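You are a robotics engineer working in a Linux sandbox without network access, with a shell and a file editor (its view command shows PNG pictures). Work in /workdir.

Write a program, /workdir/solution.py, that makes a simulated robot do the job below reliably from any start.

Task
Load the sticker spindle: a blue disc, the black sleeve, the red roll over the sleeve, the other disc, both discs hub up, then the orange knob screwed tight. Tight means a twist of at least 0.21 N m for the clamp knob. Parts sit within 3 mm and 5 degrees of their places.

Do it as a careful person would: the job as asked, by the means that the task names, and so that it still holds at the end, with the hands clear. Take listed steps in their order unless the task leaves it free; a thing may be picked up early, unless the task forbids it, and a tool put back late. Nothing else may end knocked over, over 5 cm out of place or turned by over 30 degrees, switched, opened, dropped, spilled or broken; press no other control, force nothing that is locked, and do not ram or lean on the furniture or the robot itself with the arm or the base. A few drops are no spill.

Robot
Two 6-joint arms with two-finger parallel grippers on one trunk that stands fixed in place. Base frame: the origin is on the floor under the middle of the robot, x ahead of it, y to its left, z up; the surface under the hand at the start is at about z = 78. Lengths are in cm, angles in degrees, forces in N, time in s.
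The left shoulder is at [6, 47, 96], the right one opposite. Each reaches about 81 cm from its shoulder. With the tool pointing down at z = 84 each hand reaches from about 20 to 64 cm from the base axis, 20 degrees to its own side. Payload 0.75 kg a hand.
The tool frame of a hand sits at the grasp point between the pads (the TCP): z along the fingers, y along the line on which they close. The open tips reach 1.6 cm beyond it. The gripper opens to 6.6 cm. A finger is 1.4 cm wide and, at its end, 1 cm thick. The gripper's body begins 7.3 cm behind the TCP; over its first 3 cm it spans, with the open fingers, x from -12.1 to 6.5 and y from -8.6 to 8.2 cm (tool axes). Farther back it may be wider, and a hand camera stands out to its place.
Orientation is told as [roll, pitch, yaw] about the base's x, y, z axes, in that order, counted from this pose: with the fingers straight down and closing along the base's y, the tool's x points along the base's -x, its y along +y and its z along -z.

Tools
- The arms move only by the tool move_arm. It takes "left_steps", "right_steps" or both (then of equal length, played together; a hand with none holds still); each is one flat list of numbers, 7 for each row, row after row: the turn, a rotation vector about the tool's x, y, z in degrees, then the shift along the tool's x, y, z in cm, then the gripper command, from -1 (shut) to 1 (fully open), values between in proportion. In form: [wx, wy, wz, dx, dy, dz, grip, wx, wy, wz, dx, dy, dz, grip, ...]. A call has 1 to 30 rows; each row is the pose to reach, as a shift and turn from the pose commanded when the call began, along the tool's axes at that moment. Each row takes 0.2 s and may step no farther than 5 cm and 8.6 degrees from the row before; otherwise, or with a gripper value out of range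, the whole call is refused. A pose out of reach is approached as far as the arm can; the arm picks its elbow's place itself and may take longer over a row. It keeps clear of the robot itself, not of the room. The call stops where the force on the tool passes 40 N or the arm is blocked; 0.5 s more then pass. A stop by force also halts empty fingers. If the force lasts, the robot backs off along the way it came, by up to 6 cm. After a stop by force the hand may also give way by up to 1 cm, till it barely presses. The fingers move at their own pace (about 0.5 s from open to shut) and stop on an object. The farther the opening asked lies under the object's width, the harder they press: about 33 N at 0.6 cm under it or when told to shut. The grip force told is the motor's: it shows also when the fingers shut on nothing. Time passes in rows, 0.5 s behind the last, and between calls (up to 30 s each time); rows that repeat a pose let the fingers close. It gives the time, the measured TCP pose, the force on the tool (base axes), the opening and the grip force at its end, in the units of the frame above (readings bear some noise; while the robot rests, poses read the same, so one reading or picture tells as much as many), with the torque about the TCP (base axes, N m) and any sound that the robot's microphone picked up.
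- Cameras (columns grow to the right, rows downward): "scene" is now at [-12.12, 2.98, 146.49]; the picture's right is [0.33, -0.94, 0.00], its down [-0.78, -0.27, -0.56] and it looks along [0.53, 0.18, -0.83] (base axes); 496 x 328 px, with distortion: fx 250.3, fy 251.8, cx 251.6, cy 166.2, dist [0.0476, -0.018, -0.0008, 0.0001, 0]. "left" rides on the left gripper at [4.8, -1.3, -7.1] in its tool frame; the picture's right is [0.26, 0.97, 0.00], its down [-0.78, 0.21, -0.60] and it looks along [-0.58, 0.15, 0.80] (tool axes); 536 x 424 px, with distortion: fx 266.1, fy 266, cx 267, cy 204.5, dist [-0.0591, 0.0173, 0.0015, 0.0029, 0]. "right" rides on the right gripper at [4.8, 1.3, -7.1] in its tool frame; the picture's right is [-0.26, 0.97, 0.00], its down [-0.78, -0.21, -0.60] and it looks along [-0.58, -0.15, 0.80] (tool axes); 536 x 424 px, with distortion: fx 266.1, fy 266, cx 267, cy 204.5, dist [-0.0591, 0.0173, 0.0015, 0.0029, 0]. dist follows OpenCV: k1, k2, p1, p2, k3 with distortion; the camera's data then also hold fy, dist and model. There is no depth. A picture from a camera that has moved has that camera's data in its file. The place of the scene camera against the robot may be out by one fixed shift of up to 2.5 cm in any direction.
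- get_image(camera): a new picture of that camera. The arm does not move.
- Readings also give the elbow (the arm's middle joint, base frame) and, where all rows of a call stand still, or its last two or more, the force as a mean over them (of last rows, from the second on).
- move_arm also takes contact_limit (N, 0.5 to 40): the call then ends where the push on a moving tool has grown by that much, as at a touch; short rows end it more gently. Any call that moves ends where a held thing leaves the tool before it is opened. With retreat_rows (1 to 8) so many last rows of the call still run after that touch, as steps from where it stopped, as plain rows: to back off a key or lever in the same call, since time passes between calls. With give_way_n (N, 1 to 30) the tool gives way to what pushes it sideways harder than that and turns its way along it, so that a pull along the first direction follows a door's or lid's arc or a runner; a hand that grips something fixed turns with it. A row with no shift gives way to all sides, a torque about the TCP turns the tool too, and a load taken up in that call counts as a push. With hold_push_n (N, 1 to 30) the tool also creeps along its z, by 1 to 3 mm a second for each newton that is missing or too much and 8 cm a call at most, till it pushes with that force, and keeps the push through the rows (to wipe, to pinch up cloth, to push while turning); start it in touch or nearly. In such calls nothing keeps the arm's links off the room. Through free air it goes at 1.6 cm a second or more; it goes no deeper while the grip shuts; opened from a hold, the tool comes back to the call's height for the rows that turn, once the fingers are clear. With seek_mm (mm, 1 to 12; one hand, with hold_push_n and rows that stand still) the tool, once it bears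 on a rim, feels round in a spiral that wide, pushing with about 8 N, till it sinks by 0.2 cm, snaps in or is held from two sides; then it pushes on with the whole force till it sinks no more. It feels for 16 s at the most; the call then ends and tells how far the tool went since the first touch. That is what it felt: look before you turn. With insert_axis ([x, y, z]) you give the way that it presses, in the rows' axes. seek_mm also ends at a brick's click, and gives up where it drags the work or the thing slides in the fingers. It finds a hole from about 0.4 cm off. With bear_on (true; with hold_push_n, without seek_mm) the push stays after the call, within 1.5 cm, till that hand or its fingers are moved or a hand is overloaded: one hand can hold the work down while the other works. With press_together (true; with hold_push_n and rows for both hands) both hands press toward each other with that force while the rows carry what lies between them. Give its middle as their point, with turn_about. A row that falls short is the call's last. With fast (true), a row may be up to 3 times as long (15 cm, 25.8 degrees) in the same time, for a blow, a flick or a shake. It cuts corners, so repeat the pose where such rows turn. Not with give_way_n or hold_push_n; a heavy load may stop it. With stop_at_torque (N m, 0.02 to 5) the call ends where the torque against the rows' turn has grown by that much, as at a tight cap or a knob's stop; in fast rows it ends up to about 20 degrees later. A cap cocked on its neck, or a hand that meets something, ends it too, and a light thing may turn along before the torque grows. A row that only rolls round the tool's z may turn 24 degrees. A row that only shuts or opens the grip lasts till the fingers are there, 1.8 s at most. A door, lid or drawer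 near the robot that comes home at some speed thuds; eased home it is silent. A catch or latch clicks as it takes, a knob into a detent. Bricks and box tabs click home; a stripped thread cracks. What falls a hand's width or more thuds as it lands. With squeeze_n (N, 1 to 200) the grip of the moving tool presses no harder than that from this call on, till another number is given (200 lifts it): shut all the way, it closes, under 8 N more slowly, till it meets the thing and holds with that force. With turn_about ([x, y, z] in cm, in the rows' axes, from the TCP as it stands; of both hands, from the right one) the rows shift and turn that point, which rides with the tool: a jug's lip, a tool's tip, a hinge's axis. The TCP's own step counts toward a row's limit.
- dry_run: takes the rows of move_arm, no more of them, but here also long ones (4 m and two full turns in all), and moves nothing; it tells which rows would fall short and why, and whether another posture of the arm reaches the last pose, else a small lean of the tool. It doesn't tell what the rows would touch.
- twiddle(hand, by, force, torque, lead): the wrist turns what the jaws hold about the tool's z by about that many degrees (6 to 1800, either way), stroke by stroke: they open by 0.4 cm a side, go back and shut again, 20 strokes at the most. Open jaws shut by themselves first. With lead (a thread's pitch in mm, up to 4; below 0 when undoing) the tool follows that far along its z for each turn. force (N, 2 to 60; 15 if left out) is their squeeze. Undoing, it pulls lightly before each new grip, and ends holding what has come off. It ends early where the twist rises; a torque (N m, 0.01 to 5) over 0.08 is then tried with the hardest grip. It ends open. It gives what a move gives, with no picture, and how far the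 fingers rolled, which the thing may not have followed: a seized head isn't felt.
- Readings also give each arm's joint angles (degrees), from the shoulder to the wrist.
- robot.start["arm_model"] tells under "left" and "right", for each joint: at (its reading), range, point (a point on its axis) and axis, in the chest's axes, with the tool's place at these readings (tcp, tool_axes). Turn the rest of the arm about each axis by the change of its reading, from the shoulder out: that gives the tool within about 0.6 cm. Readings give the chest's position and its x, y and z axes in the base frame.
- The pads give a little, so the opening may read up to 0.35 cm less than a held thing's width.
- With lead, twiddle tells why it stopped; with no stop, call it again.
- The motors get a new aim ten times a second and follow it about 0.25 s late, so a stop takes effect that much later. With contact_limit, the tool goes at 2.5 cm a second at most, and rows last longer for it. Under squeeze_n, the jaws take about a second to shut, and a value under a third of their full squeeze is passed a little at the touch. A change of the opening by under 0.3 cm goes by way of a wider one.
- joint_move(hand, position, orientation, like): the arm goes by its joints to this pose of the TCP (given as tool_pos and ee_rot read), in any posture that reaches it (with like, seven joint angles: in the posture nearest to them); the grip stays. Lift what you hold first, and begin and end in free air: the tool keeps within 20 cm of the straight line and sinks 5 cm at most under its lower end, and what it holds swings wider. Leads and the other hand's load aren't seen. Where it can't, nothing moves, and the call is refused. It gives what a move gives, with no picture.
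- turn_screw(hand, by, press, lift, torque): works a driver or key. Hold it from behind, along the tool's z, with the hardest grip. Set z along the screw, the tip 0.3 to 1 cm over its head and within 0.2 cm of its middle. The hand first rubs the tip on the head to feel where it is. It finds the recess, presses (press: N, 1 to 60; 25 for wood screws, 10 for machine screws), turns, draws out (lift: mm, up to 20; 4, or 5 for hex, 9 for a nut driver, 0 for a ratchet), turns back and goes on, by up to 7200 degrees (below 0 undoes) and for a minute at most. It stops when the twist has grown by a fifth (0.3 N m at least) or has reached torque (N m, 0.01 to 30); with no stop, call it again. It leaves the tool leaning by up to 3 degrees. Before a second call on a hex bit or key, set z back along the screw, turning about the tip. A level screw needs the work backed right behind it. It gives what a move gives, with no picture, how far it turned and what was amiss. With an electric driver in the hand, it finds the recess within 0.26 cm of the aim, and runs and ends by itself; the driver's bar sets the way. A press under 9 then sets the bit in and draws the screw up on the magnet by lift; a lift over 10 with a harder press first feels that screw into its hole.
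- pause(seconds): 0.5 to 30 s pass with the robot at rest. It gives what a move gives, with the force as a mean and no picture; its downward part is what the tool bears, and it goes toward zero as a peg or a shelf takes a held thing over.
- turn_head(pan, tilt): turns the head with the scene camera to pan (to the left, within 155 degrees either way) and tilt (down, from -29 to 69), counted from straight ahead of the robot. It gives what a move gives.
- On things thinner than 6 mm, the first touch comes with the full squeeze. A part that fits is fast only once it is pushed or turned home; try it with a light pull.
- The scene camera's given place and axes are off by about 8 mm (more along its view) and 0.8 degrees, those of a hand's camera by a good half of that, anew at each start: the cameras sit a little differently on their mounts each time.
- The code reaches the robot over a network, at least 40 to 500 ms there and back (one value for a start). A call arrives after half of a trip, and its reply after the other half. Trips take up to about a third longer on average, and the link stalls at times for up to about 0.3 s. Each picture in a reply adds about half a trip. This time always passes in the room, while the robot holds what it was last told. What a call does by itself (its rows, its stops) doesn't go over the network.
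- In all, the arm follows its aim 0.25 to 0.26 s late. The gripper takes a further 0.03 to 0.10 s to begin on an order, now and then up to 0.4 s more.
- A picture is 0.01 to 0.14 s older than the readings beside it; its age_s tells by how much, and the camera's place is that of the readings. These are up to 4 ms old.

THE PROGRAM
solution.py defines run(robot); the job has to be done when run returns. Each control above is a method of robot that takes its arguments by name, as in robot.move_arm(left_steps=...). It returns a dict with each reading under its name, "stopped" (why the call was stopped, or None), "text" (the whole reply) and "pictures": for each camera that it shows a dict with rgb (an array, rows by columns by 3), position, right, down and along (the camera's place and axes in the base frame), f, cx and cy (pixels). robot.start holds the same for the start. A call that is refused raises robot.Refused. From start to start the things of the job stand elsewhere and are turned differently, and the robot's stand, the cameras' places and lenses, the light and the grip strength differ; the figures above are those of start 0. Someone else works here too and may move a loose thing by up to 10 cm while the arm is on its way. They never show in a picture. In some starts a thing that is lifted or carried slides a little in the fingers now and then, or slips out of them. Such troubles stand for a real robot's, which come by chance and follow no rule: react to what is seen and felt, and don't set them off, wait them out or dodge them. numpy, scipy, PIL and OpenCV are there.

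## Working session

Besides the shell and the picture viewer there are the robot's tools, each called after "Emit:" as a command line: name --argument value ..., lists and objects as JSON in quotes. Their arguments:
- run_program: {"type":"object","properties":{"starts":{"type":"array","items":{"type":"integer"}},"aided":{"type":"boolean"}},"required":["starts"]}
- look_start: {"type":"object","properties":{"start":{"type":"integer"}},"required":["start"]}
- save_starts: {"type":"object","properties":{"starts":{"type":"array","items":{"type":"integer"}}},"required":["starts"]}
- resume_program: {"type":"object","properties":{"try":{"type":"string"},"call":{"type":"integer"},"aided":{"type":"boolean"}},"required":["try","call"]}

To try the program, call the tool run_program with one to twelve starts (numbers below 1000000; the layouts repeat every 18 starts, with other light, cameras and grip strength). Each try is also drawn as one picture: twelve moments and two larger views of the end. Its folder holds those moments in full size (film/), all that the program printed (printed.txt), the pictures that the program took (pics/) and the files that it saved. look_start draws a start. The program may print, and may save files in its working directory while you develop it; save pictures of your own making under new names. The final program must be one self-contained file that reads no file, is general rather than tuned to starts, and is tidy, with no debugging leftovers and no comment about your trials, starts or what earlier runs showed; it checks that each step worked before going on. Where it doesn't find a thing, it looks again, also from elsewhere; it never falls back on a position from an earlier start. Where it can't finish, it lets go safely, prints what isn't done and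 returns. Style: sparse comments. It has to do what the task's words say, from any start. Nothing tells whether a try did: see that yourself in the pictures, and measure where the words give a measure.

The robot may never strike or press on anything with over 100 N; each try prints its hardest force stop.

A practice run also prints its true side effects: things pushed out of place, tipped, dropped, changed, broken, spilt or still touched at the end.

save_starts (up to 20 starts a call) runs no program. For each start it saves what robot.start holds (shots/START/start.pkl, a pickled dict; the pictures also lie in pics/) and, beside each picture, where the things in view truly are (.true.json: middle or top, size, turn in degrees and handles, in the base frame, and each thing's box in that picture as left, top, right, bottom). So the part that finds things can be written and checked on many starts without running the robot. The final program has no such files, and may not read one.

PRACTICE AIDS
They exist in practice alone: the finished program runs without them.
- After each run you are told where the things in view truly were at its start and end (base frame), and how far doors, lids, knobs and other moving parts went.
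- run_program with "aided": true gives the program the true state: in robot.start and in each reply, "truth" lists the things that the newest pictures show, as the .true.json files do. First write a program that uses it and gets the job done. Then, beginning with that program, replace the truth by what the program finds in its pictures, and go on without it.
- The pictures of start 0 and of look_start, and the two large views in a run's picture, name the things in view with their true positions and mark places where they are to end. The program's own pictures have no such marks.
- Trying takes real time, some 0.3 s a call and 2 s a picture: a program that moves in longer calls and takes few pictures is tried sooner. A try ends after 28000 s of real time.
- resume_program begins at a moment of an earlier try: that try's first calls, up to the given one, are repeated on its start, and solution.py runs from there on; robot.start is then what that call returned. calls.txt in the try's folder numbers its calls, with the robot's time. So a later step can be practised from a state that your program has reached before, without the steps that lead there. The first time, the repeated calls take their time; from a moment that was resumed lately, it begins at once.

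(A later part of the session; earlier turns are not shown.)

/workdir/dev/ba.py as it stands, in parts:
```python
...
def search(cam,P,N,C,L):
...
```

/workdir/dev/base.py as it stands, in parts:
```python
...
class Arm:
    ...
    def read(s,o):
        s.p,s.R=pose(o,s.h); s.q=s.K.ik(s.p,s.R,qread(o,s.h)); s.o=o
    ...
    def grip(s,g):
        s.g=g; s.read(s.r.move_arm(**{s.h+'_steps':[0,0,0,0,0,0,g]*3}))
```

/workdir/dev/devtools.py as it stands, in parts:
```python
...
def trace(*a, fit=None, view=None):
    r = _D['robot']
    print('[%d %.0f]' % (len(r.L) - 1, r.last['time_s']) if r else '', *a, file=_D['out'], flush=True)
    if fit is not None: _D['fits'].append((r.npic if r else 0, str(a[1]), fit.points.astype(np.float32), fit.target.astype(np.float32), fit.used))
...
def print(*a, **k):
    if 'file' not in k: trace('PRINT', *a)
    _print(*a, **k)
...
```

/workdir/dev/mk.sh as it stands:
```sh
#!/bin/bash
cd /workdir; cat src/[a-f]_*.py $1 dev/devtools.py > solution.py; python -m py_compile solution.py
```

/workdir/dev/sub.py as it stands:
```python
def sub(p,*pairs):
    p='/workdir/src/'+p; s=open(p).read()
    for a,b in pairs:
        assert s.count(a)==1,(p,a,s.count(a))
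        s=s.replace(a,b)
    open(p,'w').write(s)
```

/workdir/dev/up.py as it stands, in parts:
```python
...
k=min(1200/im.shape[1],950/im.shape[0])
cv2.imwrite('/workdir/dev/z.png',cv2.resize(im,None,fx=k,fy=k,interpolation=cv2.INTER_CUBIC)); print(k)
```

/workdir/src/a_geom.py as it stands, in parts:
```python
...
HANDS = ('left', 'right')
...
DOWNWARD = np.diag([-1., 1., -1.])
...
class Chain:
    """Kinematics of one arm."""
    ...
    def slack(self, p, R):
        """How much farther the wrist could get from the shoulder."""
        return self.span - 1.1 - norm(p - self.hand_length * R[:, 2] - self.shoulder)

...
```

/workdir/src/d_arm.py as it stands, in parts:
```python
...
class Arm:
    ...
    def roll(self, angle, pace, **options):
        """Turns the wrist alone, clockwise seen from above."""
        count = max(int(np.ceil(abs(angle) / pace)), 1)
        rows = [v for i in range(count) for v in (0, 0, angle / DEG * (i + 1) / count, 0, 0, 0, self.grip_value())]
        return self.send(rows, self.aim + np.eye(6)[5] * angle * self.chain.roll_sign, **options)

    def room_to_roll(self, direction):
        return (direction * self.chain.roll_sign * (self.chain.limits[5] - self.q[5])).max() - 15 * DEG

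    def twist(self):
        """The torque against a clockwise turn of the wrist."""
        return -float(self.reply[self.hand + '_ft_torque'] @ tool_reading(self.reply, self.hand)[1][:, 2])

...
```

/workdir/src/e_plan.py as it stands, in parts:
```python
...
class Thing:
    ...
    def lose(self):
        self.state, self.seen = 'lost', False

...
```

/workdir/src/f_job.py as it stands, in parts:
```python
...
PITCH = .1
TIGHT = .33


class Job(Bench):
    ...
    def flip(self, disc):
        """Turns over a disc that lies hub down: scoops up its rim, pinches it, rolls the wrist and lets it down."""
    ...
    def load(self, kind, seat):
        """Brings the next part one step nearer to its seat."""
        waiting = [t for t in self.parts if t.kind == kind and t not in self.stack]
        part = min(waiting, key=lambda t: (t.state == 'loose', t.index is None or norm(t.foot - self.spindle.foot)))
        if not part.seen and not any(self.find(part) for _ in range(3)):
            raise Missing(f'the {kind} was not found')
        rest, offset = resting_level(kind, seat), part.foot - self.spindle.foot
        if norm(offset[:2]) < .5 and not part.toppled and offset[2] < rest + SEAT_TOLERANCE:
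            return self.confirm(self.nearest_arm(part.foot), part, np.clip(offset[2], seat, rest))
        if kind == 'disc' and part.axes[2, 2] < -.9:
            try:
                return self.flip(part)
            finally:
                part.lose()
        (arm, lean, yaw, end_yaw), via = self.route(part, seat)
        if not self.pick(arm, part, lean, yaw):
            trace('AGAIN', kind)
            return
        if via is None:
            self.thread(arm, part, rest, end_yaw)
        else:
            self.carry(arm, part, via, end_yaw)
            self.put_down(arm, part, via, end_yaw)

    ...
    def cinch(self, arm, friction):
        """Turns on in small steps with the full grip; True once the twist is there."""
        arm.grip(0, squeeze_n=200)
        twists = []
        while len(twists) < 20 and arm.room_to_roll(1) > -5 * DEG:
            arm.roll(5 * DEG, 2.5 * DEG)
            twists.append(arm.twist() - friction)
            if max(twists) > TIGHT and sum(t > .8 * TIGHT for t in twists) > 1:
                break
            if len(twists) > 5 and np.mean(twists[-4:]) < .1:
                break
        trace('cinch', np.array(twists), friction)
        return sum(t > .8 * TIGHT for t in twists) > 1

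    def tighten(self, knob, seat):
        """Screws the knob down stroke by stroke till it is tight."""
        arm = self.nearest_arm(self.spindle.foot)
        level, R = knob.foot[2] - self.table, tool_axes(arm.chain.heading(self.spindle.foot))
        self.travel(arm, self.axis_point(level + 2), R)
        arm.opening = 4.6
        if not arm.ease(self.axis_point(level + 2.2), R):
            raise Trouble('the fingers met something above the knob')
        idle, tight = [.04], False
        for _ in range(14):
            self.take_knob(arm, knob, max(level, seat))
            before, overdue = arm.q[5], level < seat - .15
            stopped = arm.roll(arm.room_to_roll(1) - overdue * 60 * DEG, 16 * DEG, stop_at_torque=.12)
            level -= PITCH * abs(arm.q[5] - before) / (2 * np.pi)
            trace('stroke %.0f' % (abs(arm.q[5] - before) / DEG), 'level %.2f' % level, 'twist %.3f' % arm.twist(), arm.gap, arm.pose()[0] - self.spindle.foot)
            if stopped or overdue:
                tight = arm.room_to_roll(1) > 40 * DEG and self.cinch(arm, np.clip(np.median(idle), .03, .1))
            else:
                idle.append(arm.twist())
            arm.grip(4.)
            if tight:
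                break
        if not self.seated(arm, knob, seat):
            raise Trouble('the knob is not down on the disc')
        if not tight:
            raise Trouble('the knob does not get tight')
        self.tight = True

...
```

```bash
cd /workdir; cat > /tmp/e2.py <<'EOF'
import sys; sys.path.insert(0,'/workdir/dev')
from sub import sub
sub('f_job.py',
("TIGHT = .33\n","# twists in N m: one that is safely tight, and the one that is aimed for\nTIGHT, AMPLE = .25, .33\n"),
('''        """Turns on in small steps with the full grip; True once the twist is there."""
        arm.grip(0, squeeze_n=200)
        twists = []
        while len(twists) < 20 and arm.room_to_roll(1) > -5 * DEG:
            arm.roll(5 * DEG, 2.5 * DEG)
            twists.append(arm.twist() - friction)
            if max(twists) > TIGHT and sum(t > .8 * TIGHT for t in twists) > 1:
                break
            if len(twists) > 5 and np.mean(twists[-4:]) < .1:
                break
        trace('cinch', np.array(twists), friction)
        return sum(t > .8 * TIGHT for t in twists) > 1
''','''        """Turns on in small steps with the full grip, and gives the two highest twists."""
        arm.grip(0, squeeze_n=200)
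        twists = [0.]
        for step in range(20):
            stopped = arm.roll(5 * DEG, 2.5 * DEG)
            twists.append(arm.twist() - friction)
            second, best = sorted(twists)[-2:]
            skids = stopped or twists[-1] < best - .12
            runs_free = step > 4 and np.mean(twists[-4:]) < .1
            if second > TIGHT and best > AMPLE or skids or runs_free or arm.room_to_roll(1) < -5 * DEG:
                break
        trace('cinch', np.array(twists), friction, arm.reply[arm.hand + '_grasp_force'])
        return second, best
'''),
('''        """Screws the knob down stroke by stroke till it is tight."""''','''        """Screws the knob down stroke by stroke, till one grip shows an ample twist or two show a tight one."""'''),
("idle, tight = [.04], False","idle, proofs = [.04], 0"),
('''            if stopped or overdue:
                tight = arm.room_to_roll(1) > 40 * DEG and self.cinch(arm, np.clip(np.median(idle), .03, .1))
            else:
                idle.append(arm.twist())
            arm.grip(4.)
            if tight:
                break
''','''            if not (stopped or overdue):
                idle.append(arm.twist())
            elif arm.room_to_roll(1) > 40 * DEG:
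                second, best = self.cinch(arm, np.clip(np.median(idle), .03, .1))
                if second > TIGHT:
                    proofs += 2 if best > AMPLE else 1
            arm.grip(4.)
            if proofs >= 2:
                break
'''),
("        if not tight:\n","        if proofs < 2:\n"),
('''        if kind == 'disc' and part.axes[2, 2] < -.9:
            try:
                return self.flip(part)
            finally:
                part.lose()
''','''        if kind == 'disc' and part.axes[2, 2] < -.9:
            part.seen = False
            self.flip(part)
            return part.lose()
'''),
)
EOF
python /tmp/e2.py; grep -n "seen" src/f_job.py
```

```text
41:        return [t.screen for t in self.standing(thing) if t.seen]
51:                   for t in self.standing(thing) if t.seen or thing.state == 'lost')
113:        starts = [middle] if thing.seen and calibrated else []
134:            thing.seen, thing.latest = True, fit.shifted(self.table - fit.origin[2])
139:        """Fits of a part in any pose: as last seen, wherever its colour shows, and on the spindle."""
156:            if (fit.quality > .7 and fit.cover > (.45 if part.seen else .85) and -1 < gap < TIP and not twin
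159:                part.seen, part.latest = True, part.foot
183:                reach = 12 if in_view or thing is wanted or not thing.seen else 3
211:        seen = 0
214:            seen += self.spindle in self.look(arm)
215:            if seen >= 4 and arm.finger_fits >= 2 or count > 2 and not seen:
217:        return seen >= 3 and arm.finger_fits >= 1
230:                        if not part.seen:
232:                    for t in self.standing(): trace(t.kind, t.foot, t.seen)
260:        """Measures the pose of a part between the fingers in the tool's axes; None if it is not seen there."""
280:        part.axes, part.state, part.seen = np.eye(3), 'fitted', True
339:            part.seen = False
360:            part.seen = False
397:        """Tells how far the part has slid in the hand; infinite if it is felt there but not seen."""
432:        part.seen = upright
449:                raise Trouble(f'the {part.kind} is not seen in the hand')
533:        if not part.seen and not any(self.find(part) for _ in range(3)):
539:            part.seen = False
```

```bash
cd /workdir; cat > /tmp/e3.py <<'EOF'
import sys; sys.path.insert(0,'/workdir/dev')
from sub import sub
sub('f_job.py',
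('''            part.seen = False
            self.flip(part)
''','''            self.flip(part)
'''),
)
EOF
python /tmp/e3.py; dev/mk.sh dev/x3.py
```

```text
(no output)
```

Emit:
run_program --starts '[1,2,3,5,9,10]'

```text
start 1: the program ran to its end; ended at 730 s after 455 calls; force stops 0; side effects: none; picture: runs/022_start1/film.png
truly, at the start (base frame, cm): guide disc middle [38.3, 13.4, 78.9], turned 74.0 degrees; core sleeve middle [32.6, -15.4, 80.2], turned -51.0 degrees; sticker roll middle [47.1, -24.5, 80.8], turned -126.0 degrees; guide disc middle [51.5, 8.5, 78.9], turned -95.0 degrees; clamp knob middle [34.3, -10.1, 78.9], turned 71.0 degrees; parcel scale tare button middle [57.6, -25.0, 84.4], slid to -0.0 (shut 0.0, open 0.2); parcel scale middle [69.5, -19.0, 97.0], turned -90.0 degrees; rubber stamp middle [66.0, -46.0, 90.9], turned -80.0 degrees
truly, at the end (base frame, cm): guide disc middle [42.2, -7.5, 86.6], turned 80.0 degrees; sticker roll middle [42.3, -7.5, 82.6], turned -95.0 degrees; guide disc middle [42.2, -7.6, 80.3], turned -95.0 degrees; clamp knob middle [38.8, -9.0, 86.7], turned 82.0 degrees; parcel scale tare button middle [57.6, -25.0, 84.4], slid to -0.0 (shut 0.0, open 0.2)
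truly, parts that move: parcel scale tare button slides from 0 (shut) to 2 (open) mm: -0 at the start, -0 to -0 on the way, -0 at the end; mode dial turns from -40 (shut) to 40 (open) degrees: -40 at the start, -40 to -40 on the way, -40 at the end; undo key slides from 0 (shut) to 3 (open) mm: -0 at the start, -0 to -0 on the way, -0 at the end; feed key slides from 0 (shut) to 3 (open) mm: -0 at the start, -0 to -0 on the way, -0 at the end; print key slides from 0 (shut) to 3 (open) mm: -0 at the start, -0 to -0 on the way, -0 at the end
Trying again: dropped for the test
Trying again: dropped for the test
Trying again: dropped for the test
Trying again: dropped for the test
Trying again: dropped for the test
Trying again: there is no room to take the knob
Trying again: there is no room to take the knob
Trying again: there is no room to take the knob
Stopped: there is no room to take the knob
Not done: the knob is not fitted, the knob is not tight

start 2: the program ran to its end; ended at 614 s after 449 calls; force stops 3, the hardest at 40 N; side effects: none; picture: runs/022_start2/film.png
truly, at the start (base frame, cm): guide disc middle [37.2, 18.2, 78.9], turned 151.0 degrees; core sleeve middle [52.5, 16.6, 80.2], turned 74.0 degrees; sticker roll middle [42.9, -6.5, 80.8], turned 164.0 degrees; guide disc middle [54.5, 26.9, 78.9], turned -105.0 degrees; clamp knob middle [39.3, 3.4, 78.9], turned -65.0 degrees; parcel scale tare button middle [62.6, -10.0, 84.4], slid to -0.0 (shut 0.0, open 0.2)
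truly, at the end (base frame, cm): guide disc middle [47.2, 7.4, 80.3], turned 150.0 degrees; sticker roll middle [47.2, 7.4, 82.6], turned -150.0 degrees; guide disc middle [47.2, 7.5, 86.5], turned -150.0 degrees; clamp knob middle [47.2, 7.5, 88.3], turned -124.0 degrees
truly, parts that move: parcel scale tare button slides from 0 (shut) to 2 (open) mm: -0 at the start, -0 to -0 on the way, -0 at the end; feed key slides from 0 (shut) to 3 (open) mm: -0 at the start, -0 to -0 on the way, -0 at the end; mode dial turns from -40 (shut) to 40 (open) degrees: -40 at the start, -40 to -40 on the way, -40 at the end; undo key slides from 0 (shut) to 3 (open) mm: -0 at the start, -0 to -0 on the way, -0 at the end; print key slides from 0 (shut) to 3 (open) mm: -0 at the start, -0 to -0 on the way, -0 at the end
Trying again: dropped for the test
Trying again: dropped for the test
Trying again: dropped for the test
Trying again: dropped for the test
Trying again: dropped for the test
Trying again: the left arm was stopped on its way up
Trying again: the left arm was stopped on its way up
Trying again: the left arm was stopped on its way up
Stopped: the knob is not on its seat
Not done: the knob is not fitted, the knob is not tight

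start 3: the program ran to its end; ended at 769 s after 421 calls; force stops 0; side effects: none; picture: runs/022_start3/film.png
truly, at the start (base frame, cm): guide disc middle [34.1, 11.9, 78.9], turned -85.0 degrees; core sleeve middle [51.3, 7.3, 80.2], turned 89.0 degrees; sticker roll middle [35.0, -16.0, 80.8], turned -152.0 degrees; guide disc middle [46.5, 15.8, 78.9], turned -167.0 degrees; clamp knob middle [27.0, -6.6, 78.9], turned 104.0 degrees; parcel scale tare button middle [52.6, -20.0, 84.4], slid to -0.0 (shut 0.0, open 0.2); parcel scale middle [64.5, -14.0, 97.0], turned -90.0 degrees; rubber stamp middle [61.0, -41.0, 90.9], turned -80.0 degrees
truly, at the end (base frame, cm): guide disc middle [37.2, -2.5, 80.3], turned -107.0 degrees; sticker roll middle [37.2, -2.5, 82.6], turned -57.0 degrees; guide disc middle [37.2, -2.4, 86.5], turned 161.0 degrees; clamp knob middle [37.2, -2.5, 88.3], turned 77.0 degrees; parcel scale tare button middle [52.6, -20.0, 84.4], slid to -0.0 (shut 0.0, open 0.2)
truly, parts that move: parcel scale tare button slides from 0 (shut) to 2 (open) mm: -0 at the start, -0 to -0 on the way, -0 at the end; mode dial turns from -40 (shut) to 40 (open) degrees: -40 at the start, -40 to -40 on the way, -40 at the end; undo key slides from 0 (shut) to 3 (open) mm: -0 at the start, -0 to -0 on the way, -0 at the end; printer lid turns from 0 (shut) to 105 (open) degrees: -0 at the start, -0 to -0 on the way, -0 at the end; print key slides from 0 (shut) to 3 (open) mm: -0 at the start, -0 to -0 on the way, -0 at the end; feed key slides from 0 (shut) to 3 (open) mm: -0 at the start, -0 to -0 on the way, -0 at the end
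Trying again: dropped for the test
Trying again: dropped for the test
Trying again: dropped for the test
Trying again: the right arm was stopped on its way up
Trying again: the right arm was stopped on its way
Trying again: dropped for the test
Trying again: dropped for the test
The spindle is loaded.

start 5: the program ran to its end; ended at 1096 s after 552 calls; force stops 0; side effects: none; picture: runs/022_start5/film.png
truly, at the start (base frame, cm): guide disc middle [26.7, -9.3, 78.9], turned -38.0 degrees; core sleeve middle [44.4, -27.2, 80.2], turned 21.0 degrees; sticker roll middle [30.3, -24.3, 80.8], turned 146.0 degrees; guide disc middle [32.2, 15.1, 78.9], turned -163.0 degrees; clamp knob middle [45.5, -13.4, 78.9], turned -155.0 degrees; parcel scale tare button middle [52.6, -30.0, 84.4], slid to -0.0 (shut 0.0, open 0.2)
truly, at the end (base frame, cm): guide disc middle [37.2, -12.5, 80.3], turned -25.0 degrees; sticker roll middle [37.3, -12.4, 82.6], turned 149.0 degrees; guide disc middle [37.2, -12.5, 86.5], turned 170.0 degrees; clamp knob middle [50.4, 0.7, 79.4], turned -108.0 degrees
truly, parts that move: parcel scale tare button slides from 0 (shut) to 2 (open) mm: -0 at the start, -0 to -0 on the way, -0 at the end; feed key slides from 0 (shut) to 3 (open) mm: -0 at the start, -0 to -0 on the way, -0 at the end; mode dial turns from -40 (shut) to 40 (open) degrees: -40 at the start, -40 to -40 on the way, -40 at the end; undo key slides from 0 (shut) to 3 (open) mm: -0 at the start, -0 to -0 on the way, -0 at the end; print key slides from 0 (shut) to 3 (open) mm: -0 at the start, -0 to -0 on the way, -0 at the end; printer lid turns from 0 (shut) to 105 (open) degrees: -0 at the start, -0 to -0 on the way, -0 at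 the end
Trying again: dropped for the test
Trying again: dropped for the test
Trying again: dropped for the test
Trying again: the right arm was stopped on its way up
Trying again: the right arm was stopped on its way up
Trying again: dropped for the test
Trying again: dropped for the test
Stopped: too many attempts
Not done: the knob is not fitted, the knob is not tight

start 9: the program ran to its end; ended at 676 s after 380 calls; force stops 0; side effects: none; picture: runs/022_start9/film.png
truly, at the start (base frame, cm): guide disc middle [42.5, 18.4, 78.9], turned 27.0 degrees; core sleeve middle [39.9, -2.8, 80.2], turned 101.0 degrees; sticker roll middle [53.1, -4.8, 80.8], turned -95.0 degrees; guide disc middle [56.7, 20.0, 78.9], turned -5.0 degrees; clamp knob middle [38.8, -12.9, 78.9], turned 73.0 degrees; parcel scale tare button middle [62.6, -10.0, 84.4], slid to -0.0 (shut 0.0, open 0.2)
truly, at the end (base frame, cm): guide disc middle [47.2, 7.5, 80.3], turned 31.0 degrees; sticker roll middle [47.1, 7.4, 82.6], turned -91.0 degrees; guide disc middle [47.2, 7.5, 86.5], turned -35.0 degrees; clamp knob middle [47.2, 7.5, 88.3], turned -34.0 degrees
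truly, parts that move: parcel scale tare button slides from 0 (shut) to 2 (open) mm: -0 at the start, -0 to -0 on the way, -0 at the end; mode dial turns from -40 (shut) to 40 (open) degrees: -40 at the start, -40 to -40 on the way, -40 at the end; undo key slides from 0 (shut) to 3 (open) mm: -0 at the start, -0 to -0 on the way, -0 at the end; feed key slides from 0 (shut) to 3 (open) mm: -0 at the start, -0 to -0 on the way, -0 at the end; print key slides from 0 (shut) to 3 (open) mm: -0 at the start, -0 to -0 on the way, -0 at the end
Trying again: dropped for the test
Trying again: dropped for the test
Trying again: dropped for the test
Trying again: dropped for the test
Trying again: dropped for the test
The spindle is loaded.

start 10: the program ran to its end; ended at 380 s after 268 calls; force stops 0; side effects: none; picture: runs/022_start10/film.png
truly, at the start (base frame, cm): guide disc middle [28.9, -4.4, 78.9], turned -10.0 degrees; core sleeve middle [45.3, -8.3, 80.2], turned 178.0 degrees; sticker roll middle [53.3, -5.4, 80.8], turned -26.0 degrees; guide disc middle [34.9, 13.1, 78.9], turned 91.0 degrees; clamp knob middle [31.7, -21.3, 78.9], turned -68.0 degrees; parcel scale tare button middle [52.6, -30.0, 84.4], slid to -0.0 (shut 0.0, open 0.2); parcel scale middle [64.5, -24.0, 97.0], turned -90.0 degrees
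truly, at the end (base frame, cm): guide disc middle [37.2, -12.4, 80.3], turned -58.0 degrees; core sleeve middle [37.2, -12.5, 83.4], turned 164.0 degrees; sticker roll middle [37.3, -12.4, 82.6], turned -30.0 degrees; guide disc middle [37.2, -12.5, 86.5], turned 149.0 degrees; clamp knob middle [33.2, -18.3, 79.2], turned -61.0 degrees; parcel scale tare button middle [52.6, -30.0, 84.4], slid to -0.0 (shut 0.0, open 0.2); parcel scale middle [64.5, -24.0, 97.0], turned -90.0 degrees; rubber stamp middle [61.0, -51.0, 90.9], turned -80.0 degrees
truly, parts that move: parcel scale tare button slides from 0 (shut) to 2 (open) mm: -0 at the start, -0 to -0 on the way, -0 at the end; feed key slides from 0 (shut) to 3 (open) mm: -0 at the start, -0 to -0 on the way, -0 at the end; mode dial turns from -40 (shut) to 40 (open) degrees: -40 at the start, -40 to -40 on the way, -40 at the end; undo key slides from 0 (shut) to 3 (open) mm: -0 at the start, -0 to -0 on the way, -0 at the end; print key slides from 0 (shut) to 3 (open) mm: -0 at the start, -0 to -0 on the way, -0 at the end; printer lid turns from 0 (shut) to 105 (open) degrees: -0 at the start, -0 to -0 on the way, -0 at the end
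Trying again: dropped for the test
Trying again: dropped for the test
Trying again: dropped for the test
Trying again: dropped for the test
Trying again: dropped for the test
Trying again: there is no room to take the knob
Trying again: there is no room to take the knob
Trying again: there is no room to take the knob
Stopped: row 1 steps farther than a row can; nothing moved
Stopped: row 1 steps farther than a row can; nothing moved
Stopped: row 1 steps farther than a row can; nothing moved
Not done: the knob is not fitted, the knob is not tight
```

```bash
cd /workdir; for s in 10 2; do echo == $s; n=$(grep -n 'DROP knob' runs/022_start$s/trace.txt | cut -d: -f1); tail -n +$n runs/022_start$s/trace.txt | grep -v -E 'astray.*q 0\.[0-5]|disc fitted|roll fitted|sleeve fitted' | cut -c1-200 | head -70; done
```

```text
== 10
[234 316] DROP knob tilt [-4.46 -6.41  5.7 ]
[235 318] PRINT Trying again: dropped for the test
[240 324] right knob lost q 0.60 cover 1.00 [ 3.05  2.45 -0.07]
[240 324] astray knob q 1.00 cover 1.00 [ 33.79 -17.17  79.08] [-0.71 -0.67  0.23] gap -0.07 colour 0.67
[240 324] PRINT Trying again: there is no room to take the knob
[243 328] right knob lost q 0.58 cover 1.00 [ 3.08  2.37 -0.08]
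[243 328] astray knob q 1.00 cover 1.00 [ 33.79 -17.13  79.08] [-0.71 -0.67  0.21] gap -0.09 colour 0.69
[243 328] PRINT Trying again: there is no room to take the knob
[246 332] right knob lost q 0.60 cover 1.00 [ 2.99  2.43 -0.07]
[246 332] astray knob q 1.00 cover 1.00 [ 33.87 -17.27  79.08] [-0.78 -0.59  0.22] gap -0.08 colour 0.67
[246 332] route knob 5.26 right [57.  0. 45.] [30.  2. 78.]
[249 343] right knob fallen q 0.76 cover 1.00 [-0.17 -0.09  0.29]
[249 343] right knob fallen q 0.76 cover 1.00 [-0.17 -0.09  0.29]
[249 343] astray knob q 0.83 cover 1.00 [ 33.64 -17.29  78.91] [-0.57 -0.52  0.63] gap 0.26 colour 0.61
[249 343] AGAIN knob
[249 343] PRINT Trying again: there is no room to take the knob
[254 356] right knob lost q 0.60 cover 1.00 [ 3.02  2.42 -0.08]
[254 356] astray knob q 1.00 cover 1.00 [ 33.9  -17.23  79.08] [-0.78 -0.59  0.22] gap -0.08 colour 0.71
[254 356] route knob 5.26 right [57.  0. 45.] [30.  2. 78.]
[257 367] right knob fallen q 0.77 cover 1.00 [-0.16 -0.11  0.26]
[257 367] right knob fallen q 0.77 cover 1.00 [-0.16 -0.11  0.26]
[257 367] astray knob q 0.81 cover 1.00 [ 33.68 -17.3   78.85] [-0.58 -0.52  0.63] gap 0.20 colour 0.62
[257 367] AGAIN knob
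[257 367] route knob 8.51 right [30.  0. 45.] None
[259 372] right knob fallen q 0.77 cover 1.00 [-0.16 -0.17  0.29]
[259 372] right knob fallen q 0.77 cover 1.00 [-0.16 -0.17  0.29]
[259 372] astray knob q 0.78 cover 1.00 [ 33.54 -17.31  78.54] [-0.53 -0.53  0.66] gap -0.05 colour 0.60
[261 375] right knob fallen q 0.66 cover 1.00 [-0.02 -0.1   0.24]
[261 375] right knob fallen q 0.65 cover 1.00 [-0.01 -0.1   0.25]
[261 375] astray knob q 0.72 cover 1.00 [ 33.44 -17.21  78.39] [-0.42 -0.59  0.69] gap -0.18 colour 0.72
[263 378] PRINT Stopped: row 1 steps farther than a row can; nothing moved
[264 379] PRINT Stopped: row 1 steps farther than a row can; nothing moved
[265 380] PRINT Stopped: row 1 steps farther than a row can; nothing moved
[265 380] PRINT Not done: the knob is not fitted, the knob is not tight
== 2
[324 421] DROP knob axis [ 0.08 -0.05 13.18]
[325 422] PRINT Trying again: dropped for the test
[329 426] left knob lost q 0.53 cover 0.22 [11.66 -9.77 -0.03]
[329 426] left knob lost q 0.04 cover 0.20 [  9.58 -11.04   0.01]
[329 426] astray knob q 0.75 cover 1.00 [48.39  6.53 88.07] [ 0.01 -0.02  1.  ] gap 9.90 colour 0.92
[329 426] route knob 1.33 left [ 12.   0. -45.] None
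[331 428] left knob fallen q 0.85 cover 0.25 [ 5.6  -4.46  0.01]
[331 428] astray knob q 1.00 cover 1.00 [48.24  7.04 88.5 ] [ 0.07 -0.38  0.92] gap 10.07 colour 0.80
[331 428] AGAIN knob
[331 428] route knob 2.47 left [ 30.  15. -45.] None
[333 430] left knob fallen q 0.06 cover 0.20 [ 3.16 -5.55 -0.01]
[333 430] astray knob q 1.00 cover 1.00 [48.22  7.1  88.5 ] [ 0.08 -0.4   0.91] gap 10.05 colour 0.70
[335 431] left knob fallen q 0.81 cover 0.22 [ 5.66 -4.37 -0.  ]
[335 431] astray knob q 1.00 cover 1.00 [48.21  7.09 88.47] [ 0.08 -0.4   0.91] gap 10.02 colour 0.72
[337 434] STOP stopped in row 5 (left hand): the force on the tool changed by as much []
[338 434] in hand knob q 1.00 cover 1.00 [0.85 0.01 2.07] [0.07 0.12 0.03] [-0.05 -0.41  0.03] gap 4.79
[341 438] in hand knob q 0.94 cover 0.77 [0.88 0.01 2.13] [0.02 0.01 0.06] [ 0.06 -0.92 -0.04] gap 2.67
[342 438] in hand knob q 0.93 cover 0.77 [0.88 0.02 2.13] [-0.02  0.01  0.02] [-0.09 -0.76  0.05] gap 2.67
[344 440] in hand knob q 1.00 cover 0.79 [0.83 0.03 2.18] [-0.07  0.01  0.06] [-0.19 -1.34  0.11] gap 2.67
[349 444] in hand knob q 1.00 cover 0.77 [0.86 0.02 2.13] [ 0.   -0.   -0.03] [-0.11 -1.35  0.06] gap 2.67
[349 444]   hover [-0.02  0.05 11.25]
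[350 446]   lower 10.20 [-0.04 -0.16 10.71] [-0.2, 0.9, 6.1] None
[351 448]   lower 10.20 [ 0.05 -0.22 10.71] [-4.7, 2.5, 9.7] None
[352 459] STOP None ['the left tool went since the first touch: [0.91, 0.31, -0.01]']
[352 459]   felt [ 0.96  0.11 10.71]
[353 459] in hand knob q 1.00 cover 0.77 [0.88 0.01 2.11] [-0.02 -0.   -0.01] [-0.1  -0.78  0.06] gap 2.67
[359 464] in hand knob q 1.00 cover 0.77 [0.88 0.01 2.1 ] [-0.02  0.    0.  ] [-0.1  -0.81  0.05] gap 2.67
[359 464]   hover [ 0.07 -0.14 11.31]
[360 467]   lower 10.20 [-0.04  0.11 10.39] [1.8, -1.9, 3.2] None
[361 467] in hand knob q 1.00 cover 0.77 [0.85 0.02 2.14] [-0.05  0.01  0.05] [-0.14 -0.75  0.08] gap 2.67
[362 468]   lower 10.10 [ 0.03  0.07 10.01] [-6.4, 6.7, -1.6] None
[363 468] in hand knob q 1.00 cover 0.77 [0.84 0.02 2.15] [-0.03  0.01  0.02] [-0.12 -0.74  0.07] gap 2.67
[368 473] left knob fitted q 1.00 cover 1.00 [-0.12  0.04  0.07]
[368 473] seat knob [0.   0.   9.86]
[377 490] stroke 319 level 9.77 twist 0.060 2.7 [ 0.07 -0.02 11.82]
[385 506] stroke 319 level 9.68 twist -0.005 2.71 [-0.03  0.02 11.57]
[390 518] stroke 320 level 9.59 twist 0.003 2.63 [-0.04 -0.   11.44]
[396 532] stroke 319 level 9.50 twist 0.047 2.67 [ 0.06  0.03 11.49]
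[405 547] stroke 319 level 9.41 twist 0.012 2.7 [ 0.08 -0.04 11.42]
[414 563] stroke 319 level 9.32 twist 0.025 2.63 [ 0.15 -0.05 11.29]
[423 579] STOP stopped in row 18 (left hand): the torque grew by the amount asked; th []
[423 579] stroke 247 level 9.26 twist -0.095 2.68 [ 0.16 -0.06 11.34]
[427 583] cinch [0.   0.25 0.32 0.35] 0.03 31.7
[429 585] STOP stopped in row 4 (left hand): the force on the tool passed its limit a ['stops so far: 1, the hardest at 40 N']
[429 585] PRINT Trying again: the left arm was stopped on its way up
[432 588] STOP stopped in row 3 (left hand): the force on the tool passed its limit a ['stops so far: 2, the hardest at 40 N']
[432 588] PRINT Trying again: the left arm was stopped on its way up
[434 591] STOP stopped in row 3 (left hand): the force on the tool passed its limit a ['stops so far: 3, the hardest at 40 N']
[434 591] PRINT Trying again: the left arm was stopped on its way up
[441 600] astray knob q 1.00 cover 1.00 [48.    7.2  87.92] [-0.01  0.    1.  ] gap 9.79 colour 0.93
[443 602] left knob fitted q 1.00 cover 1.00 [-0.21  0.07 -0.08]
[443 602] seat knob [0.   0.   9.35]
[445 605] left knob fitted q 1.00 cover 1.00 [-0.05  0.01  0.09]
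[445 605] seat knob [0.   0.   9.35]
[447 609] left knob fitted q 1.00 cover 1.00 [-0.08  0.09  0.15]
[447 609] seat knob [0.   0.   9.35]
[447 609] PRINT Stopped: the knob is not on its seat
[449 614] PRINT Not done: the knob is not fitted, the knob is not tight
```

```bash
cd /workdir; cat dev/calls.py; python dev/calls.py 022_start2 422 437; python dev/calls.py 022_start10 259 265
```

```text
import sys,pickle,glob,numpy as np
d=glob.glob(f'/workdir/runs/{sys.argv[1]}*')[0]; L=pickle.load(open(d+'/log.pkl','rb'))
np.set_printoptions(precision=2,suppress=True,linewidth=200)
for i in range(int(sys.argv[2]),min(len(L),int(sys.argv[3])+1)):
    n,k,o=L[i]
    if n!='move_arm': print(i,n,k); continue
    h='left' if 'left_steps' in k else 'right'; r=np.array(k[h+'_steps']).reshape(-1,7)
    print(i,'%.0f'%o['time_s'],h[0],len(r),r[-1],{a:b for a,b in k.items() if 'steps' not in a} or '',o[h+'_tool_pos'],o[h+'_ee_rot'],'F',o[h+'_wrist_force'],'T',o[h+'_ft_torque'],o[h+'_finger_gap'],o[h+'_grasp_force'],(o['stopped'] or '')[:60],[v for kk,v in o.items() if 'sound' in kk] or '')
422 574 l 2 [ 0.  0.  0.  0.  0.  0. -1.] {'squeeze_n': 16} [47.8, 7.99, 89.17] [-0.8, -3.7, 115.5] F [-2.3, 1.6, 3.4] T [-0.1, 0.12, 0.0] 2.73 14.4  
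423 579 l 20 [  0.     0.   319.01   0.     0.     0.    -1.  ] {'stop_at_torque': 0.12} [47.78, 8.07, 89.21] [-3.7, 2.3, -131.1] F [-2.6, 1.4, -0.5] T [0.08, 0.1, -0.09] 2.68 13.8 stopped in row 18 (left hand): the torque grew by the amount 
424 580 l 2 [ 0.  0.  0.  0.  0.  0. -1.] {'squeeze_n': 200} [47.76, 8.08, 89.19] [-3.6, 2.3, -130.8] F [5.4, -5.9, 4.1] T [0.19, 0.37, -0.08] 2.63 31.3  
425 581 l 2 [ 0.  0.  5.  0.  0.  0. -1.]  [47.78, 8.07, 89.2] [-3.8, 2.2, -134.1] F [0.0, -0.5, 1.7] T [0.02, 0.0, 0.28] 2.63 31.8  
426 582 l 2 [ 0.  0.  5.  0.  0.  0. -1.]  [47.79, 8.05, 89.2] [-3.9, 1.9, -138.8] F [-5.2, 1.8, -0.6] T [0.05, -0.09, 0.34] 2.63 31.6  
427 583 l 2 [ 0.  0.  5.  0.  0.  0. -1.]  [47.79, 8.06, 89.2] [-4.1, 1.5, -143.5] F [-2.5, 1.4, -0.8] T [0.19, 0.11, 0.39] 2.63 31.7  
428 584 l 2 [0.   0.   0.   0.   0.   0.   0.21]  [47.82, 8.05, 89.22] [-4.1, 1.5, -145.1] F [-5.8, 5.9, -1.0] T [-0.16, -0.16, 0.01] 4.04 0.1  
429 585 l 4 [-0.35  0.07 -0.04 -0.28 -2.06 -4.32  0.21]  [47.19, 8.63, 89.02] [-5.1, 1.3, -145.0] F [-2.3, 1.7, -5.5] T [0.15, 0.11, 0.05] 4.14 2.5 stopped in row 4 (left hand): the force on the tool passed i 
430 586 l 2 [0.   0.   0.   0.   0.   0.   0.21]  [47.2, 8.62, 89.02] [-5.1, 1.3, -145.0] F [-2.6, 2.4, -4.7] T [0.1, 0.02, 0.01] 4.11 2.6  
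431 587 l 3 [ 0.83 -0.19 -0.36  0.01 -0.12 -1.07  0.21]  [47.23, 8.51, 90.07] [-5.4, 1.3, -144.6] F [-5.2, 4.8, -7.0] T [-0.11, -0.2, 0.02] 4.15 4.5  
432 588 l 4 [-1.27  0.03  0.45 -0.12 -1.87 -3.98  0.21]  [47.14, 8.61, 90.27] [-4.9, 1.1, -144.8] F [1.9, -2.7, 0.7] T [-0.01, -0.01, -0.01] 5.78 2.1 stopped in row 3 (left hand): the force on the tool passed i 
433 590 l 2 [0.   0.   0.   0.   0.   0.   0.21]  [47.17, 8.54, 90.16] [-4.8, 1.1, -144.8] F [8.1, -8.0, 1.7] T [0.09, 0.07, 0.0] 4.09 2.4  
434 591 l 3 [-0.35  0.06 -0.08 -0.16 -1.45 -3.41  0.21]  [47.07, 8.66, 90.12] [-4.7, 1.1, -144.8] F [2.6, -1.9, 1.3] T [-0.08, -0.09, -0.04] 5.74 2.2 stopped in row 3 (left hand): the force on the tool passed i 
435 592 l 2 [0.   0.   0.   0.   0.   0.   0.21]  [47.07, 8.57, 90.13] [-4.5, 1.1, -144.8] F [7.2, -7.4, -0.7] T [0.05, 0.08, 0.01] 4.12 4.4  
436 593 l 3 [ 0.83 -0.18 -0.36  0.01 -0.09 -0.95  0.21]  [46.98, 8.62, 91.59] [-5.4, 1.0, -144.6] F [-4.6, 4.0, -1.2] T [-0.16, -0.17, -0.03] 3.98 0.0  
437 594 l 2 [-2.24  0.23  0.34 -0.01 -0.99 -2.67  0.21]  [46.21, 9.42, 91.81] [-5.9, 0.8, -144.6] F [1.3, -1.1, -3.6] T [0.01, 0.03, 0.04] 3.98 0.0  
259 get_image {'camera': 'right'}
260 375 r 12 [ 0.61 -2.38 -0.95 -5.14 -0.81 11.01  0.44]  [31.38, -18.78, 82.08] [1.0, 21.1, -135.6] F [0.1, 2.3, 2.5] T [-0.17, 0.13, 0.0] 4.75 0.2  
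261 get_image {'camera': 'right'}
262 377 r 4 [ 7.1  -4.88 -3.84  0.28  0.68  0.75  0.44]  [31.58, -18.91, 81.74] [-0.1, 19.3, -134.8] F [-4.6, -4.1, 0.3] T [0.1, -0.18, 0.0] 4.75 0.1  
263 378 r 3 [ 3.6  -2.11  2.62  0.04  1.25  0.17  0.44]  [32.32, -19.79, 81.62] [-1.5, 17.8, -139.2] F [-4.9, -3.5, 1.1] T [0.12, -0.16, 0.04] 4.75 0.0  
264 379 r 2 [0.   0.   0.   0.   0.   0.   0.44]  [32.35, -19.77, 81.63] [-1.5, 17.9, -139.3] F [-4.7, -3.4, 1.4] T [0.13, -0.22, 0.09] 4.75 0.1  
265 380 r 2 [0.   0.   0.   0.   0.   0.   0.44]  [32.41, -19.76, 81.63] [-1.5, 17.9, -139.3] F [-3.5, -3.2, 1.3] T [0.07, -0.11, 0.03] 4.75 0.1  
```

```bash
cd /workdir; for s in 5; do echo == $s; n=$(grep -n 'DROP knob' runs/022_start$s/trace.txt | cut -d: -f1); tail -n +$n runs/022_start$s/trace.txt | grep -v -E 'astray.*q 0\.[0-5]|disc fitted|roll fitted|sleeve fitted' | cut -c1-160 | head -32; done; for s in 3 5; do grep -B2 -A1 'stopped on its way' runs/022_start$s/trace.txt | grep -E 'STOP|PRINT' | cut -c1-150; done; python - <<'EOF'
import pickle,json,glob,numpy as np,sys
sys.argv=['x']
exec(open('/workdir/src/a_geom.py').read())
st=pickle.load(open('/workdir/shots/0/start.pkl','rb'))
ch={h:Chain(st,h) for h in HANDS}
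print(ch['left'].hand_length, ch['left'].span)
for x in (37.2,42.2,47.2):
    print(x,[(y,round(max(c.slack(np.array([x,y,90.]),DOWNWARD) for c in ch.values()),1)) for y in (2.5,7.5,12.5)])
L=pickle.load(open('/workdir/runs/022_start10/log.pkl','rb'))
for i in (260,262,263): print(L[i][2]['right_joint angles'], L[i][2]['text'][-300:] if i==262 else '')
print(np.array(st['arm_model']['right']['range']))
EOF
```

```text
== 5
[262 373] DROP knob tilt [ 6.66  0.54 11.35]
[263 375] SOUND heard: thud
[263 375] PRINT Trying again: dropped for the test
[268 383] right knob lost q 0.70 cover 0.74 [10.02 16.02 -0.03]
[268 383]    surprise knob lost
[268 383] route knob 1.40 right [24. 45. 45.] None
[270 386] right knob loose q 0.35 cover 0.74 [ 0.12 -0.06  0.05]
[270 386] right knob loose q 0.33 cover 0.74 [ 0.13 -0.05  0.02]
[270 386] astray knob q 1.00 cover 0.78 [49.67  1.58 79.44] [ 0.95 -0.32  0.01] gap 0.15 colour 0.85
[270 386] AGAIN knob
[270 386] route knob 4.93 left [147.   0. -75.] [30.    4.   77.97]
[275 401] left knob fallen q 0.62 cover 1.00 [ 0.05 -0.18  0.1 ]
[275 401] left knob fallen q 0.38 cover 1.00 [ 3.39 -0.95 -0.19]
[275 401] astray knob q 0.86 cover 1.00 [49.5   1.49 79.4 ] [ 0.95 -0.3  -0.01] gap 0.10 colour 0.04
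[275 401] AGAIN knob
[279 410] left knob lost q 0.65 cover 1.00 [ 7.83 -7.24 -0.06]
[279 410] astray knob q 1.00 cover 1.00 [49.48  1.6  79.44] [ 0.96 -0.28  0.02] gap 0.16 colour 0.70
[279 410] route knob 5.11 left [137.   0. -45.] [30.    2.   77.97]
[283 419] left knob fallen q 0.63 cover 1.00 [ 0.15 -0.11  0.08]
[283 419] left knob fallen q 0.37 cover 1.00 [ 1.76 -0.57 -0.11]
[283 419] astray knob q 0.93 cover 1.00 [49.43  1.51 79.38] [ 0.95 -0.3  -0.04] gap 0.02 colour 0.06
[283 419] astray knob q 0.90 cover 1.00 [49.43  1.51 79.38] [ 0.95 -0.3  -0.04] gap 0.02 colour 0.06
[283 419] AGAIN knob
[287 427] left knob lost q 0.66 cover 1.00 [ 7.92 -7.33 -0.1 ]
[287 427] astray knob q 1.00 cover 1.00 [49.45  1.54 79.28] [ 0.96 -0.27  0.03] gap 0.01 colour 0.71
[287 427] route knob 5.11 left [137.   0. -45.] [30.    2.   77.96]
[291 436] left knob fallen q 0.58 cover 1.00 [ 0.23 -0.1   0.05]
[291 436] left knob fallen q 0.45 cover 1.00 [ 1.42 -0.14 -0.04]
[291 436] astray knob q 0.96 cover 1.00 [49.41  1.51 79.35] [ 0.96 -0.29 -0.04] gap -0.01 colour 0.09
[291 436] astray knob q 0.96 cover 1.00 [49.41  1.51 79.35] [ 0.96 -0.29 -0.05] gap -0.01 colour 0.09
[291 436] AGAIN knob
[295 444] left knob lost q 0.63 cover 1.00 [ 7.66 -7.33 -0.08]
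[188 330] STOP stopped in row 4 (right hand): the held thing left the tool; the comma []
[188 330] PRINT Trying again: the right arm was stopped on its way up
[209 374] STOP stopped in row 15 (right hand): the held thing left the tool; the comm []
[209 374] PRINT Trying again: the right arm was stopped on its way
[139 201] STOP stopped in row 6 (right hand): the held thing left the tool; the comma []
[139 201] PRINT Trying again: the right arm was stopped on its way up
[156 223] STOP stopped in row 6 (right hand): the held thing left the tool; the comma []
[156 223] PRINT Trying again: the right arm was stopped on its way up
19.971534743228922 60.58799274682376
37.2 [(2.5, 3.4), (7.5, 7.2), (12.5, 10.9)]
42.2 [(2.5, 0.4), (7.5, 4.1), (12.5, 7.6)]
47.2 [(2.5, -2.8), (7.5, 0.7), (12.5, 4.0)]
[49.6, 12.0, 0.0, 129.4, -9.5, 17.9, -166.1] 
[48.2, 13.0, 0.0, 128.0, -2.7, 19.7, -174.7] ar as the arm can: row 2 (row 2: joint 6 at its end (1 is at the shoulder); short by 0.4 cm and 4.0 degrees)
right joints allow a turn about the tool's z of: [350.0, 0.0]
chest position: [-0.01, 0.03, 95.98]
chest axes: [[1.0, 0.0, 0.0], [0.0, 1.0, 0.0], [0.0, 0.0, 1.0]]
head pan, tilt: [-0.1, 50.0]
[46.0, 13.3, 0.0, 127.3, -0.3, 21.5, -174.8] 
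[[-175.  175.]
 [-104.   70.]
 [   0.    0.]
 [   2.  178.]
 [-175.  175.]
 [-105.  126.]
 [-175.  175.]]
```

```bash
cd /workdir; cat dev/zoom.py | head -20; python dev/zoom.py 022_start5:283:knob 022_start5:291:knob 022_start10:249:knob 022_start10:246:knob; python - <<'EOF'
import glob,json,re
out=[]
for s in range(18):
    f=glob.glob(f'/workdir/shots/{s}/**/*scene.true.json',recursive=True)
    t=json.load(open(f[0])); t=t if isinstance(t,list) else t.get('things',t)
    m=re.search(r'tare button.*?\[(.*?)\]',json.dumps(t))
    if m: v=[float(x) for x in m[1].split(',')]; out.append((round(v[0]-15.4,1),round(v[1]+17.5,1)))
    else: out.append(None)
print(out)
EOF
```

```text
import sys,pickle,cv2,numpy as np,glob
# zoom.py run:call[:kind] ...   close-up round the last fit of each picture, raw and overlaid
ims=[];cache={}
for a in sys.argv[1:]:
    run,i,*kind=a.split(':'); i=int(i); d=glob.glob(f'/workdir/runs/{run}*')[0]
    if d not in cache: cache={d:(pickle.load(open(d+'/log.pkl','rb')),pickle.load(open(d+'/fits.pkl','rb')))}
    L,F=cache[d]
    while not L[i][2].get('pictures'): i+=1
    rgb=list(L[i][2]['pictures'].values())[0]['rgb']
    n,name,P,T,U=[f for f in F if f[0]==i and (not kind or f[1]==kind[0])][-1]
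    c=(P.min(0)+P.max(0))/2; h=(P.max(0)-P.min(0)).max()*.68; S=400; k=S/2/h
    M=np.array([[k,0,S/2-k*c[0]],[0,k,S/2-k*c[1]]],np.float32)
    im=cv2.warpAffine(np.ascontiguousarray((255*(rgb[...,::-1]/255.)**.7).astype(np.uint8)),M,(S,S),flags=cv2.INTER_CUBIC)
    for q,t,u in zip(P,T,U):
        cv2.circle(im,tuple(np.rint(M@[*q,1]).astype(int)),1,(0,255,0) if u and np.linalg.norm(q-t)<1.1 else (255,0,255),-1)
    cv2.putText(im,a,(4,20),0,.6,(0,255,255),1); ims.append(im)
while len(ims)%4: ims.append(ims[0]*0)
cv2.imwrite('/workdir/dev/z.png',np.vstack([np.hstack(ims[i:i+4]) for i in range(0,len(ims),4)]))
[(42.2, 2.5), (42.2, -7.5), (47.2, 7.5), (37.2, -2.5), (37.2, -2.5), (37.2, -12.5), (37.2, 12.5), (42.2, -7.5), (42.2, -7.5), (47.2, 7.5), (37.2, -12.5), (42.2, 2.5), (42.2, -2.5), (37.2, 2.5), (47.2, 12.5), (42.2, 2.5), (37.2, -2.5), (37.2, 12.5)]
```

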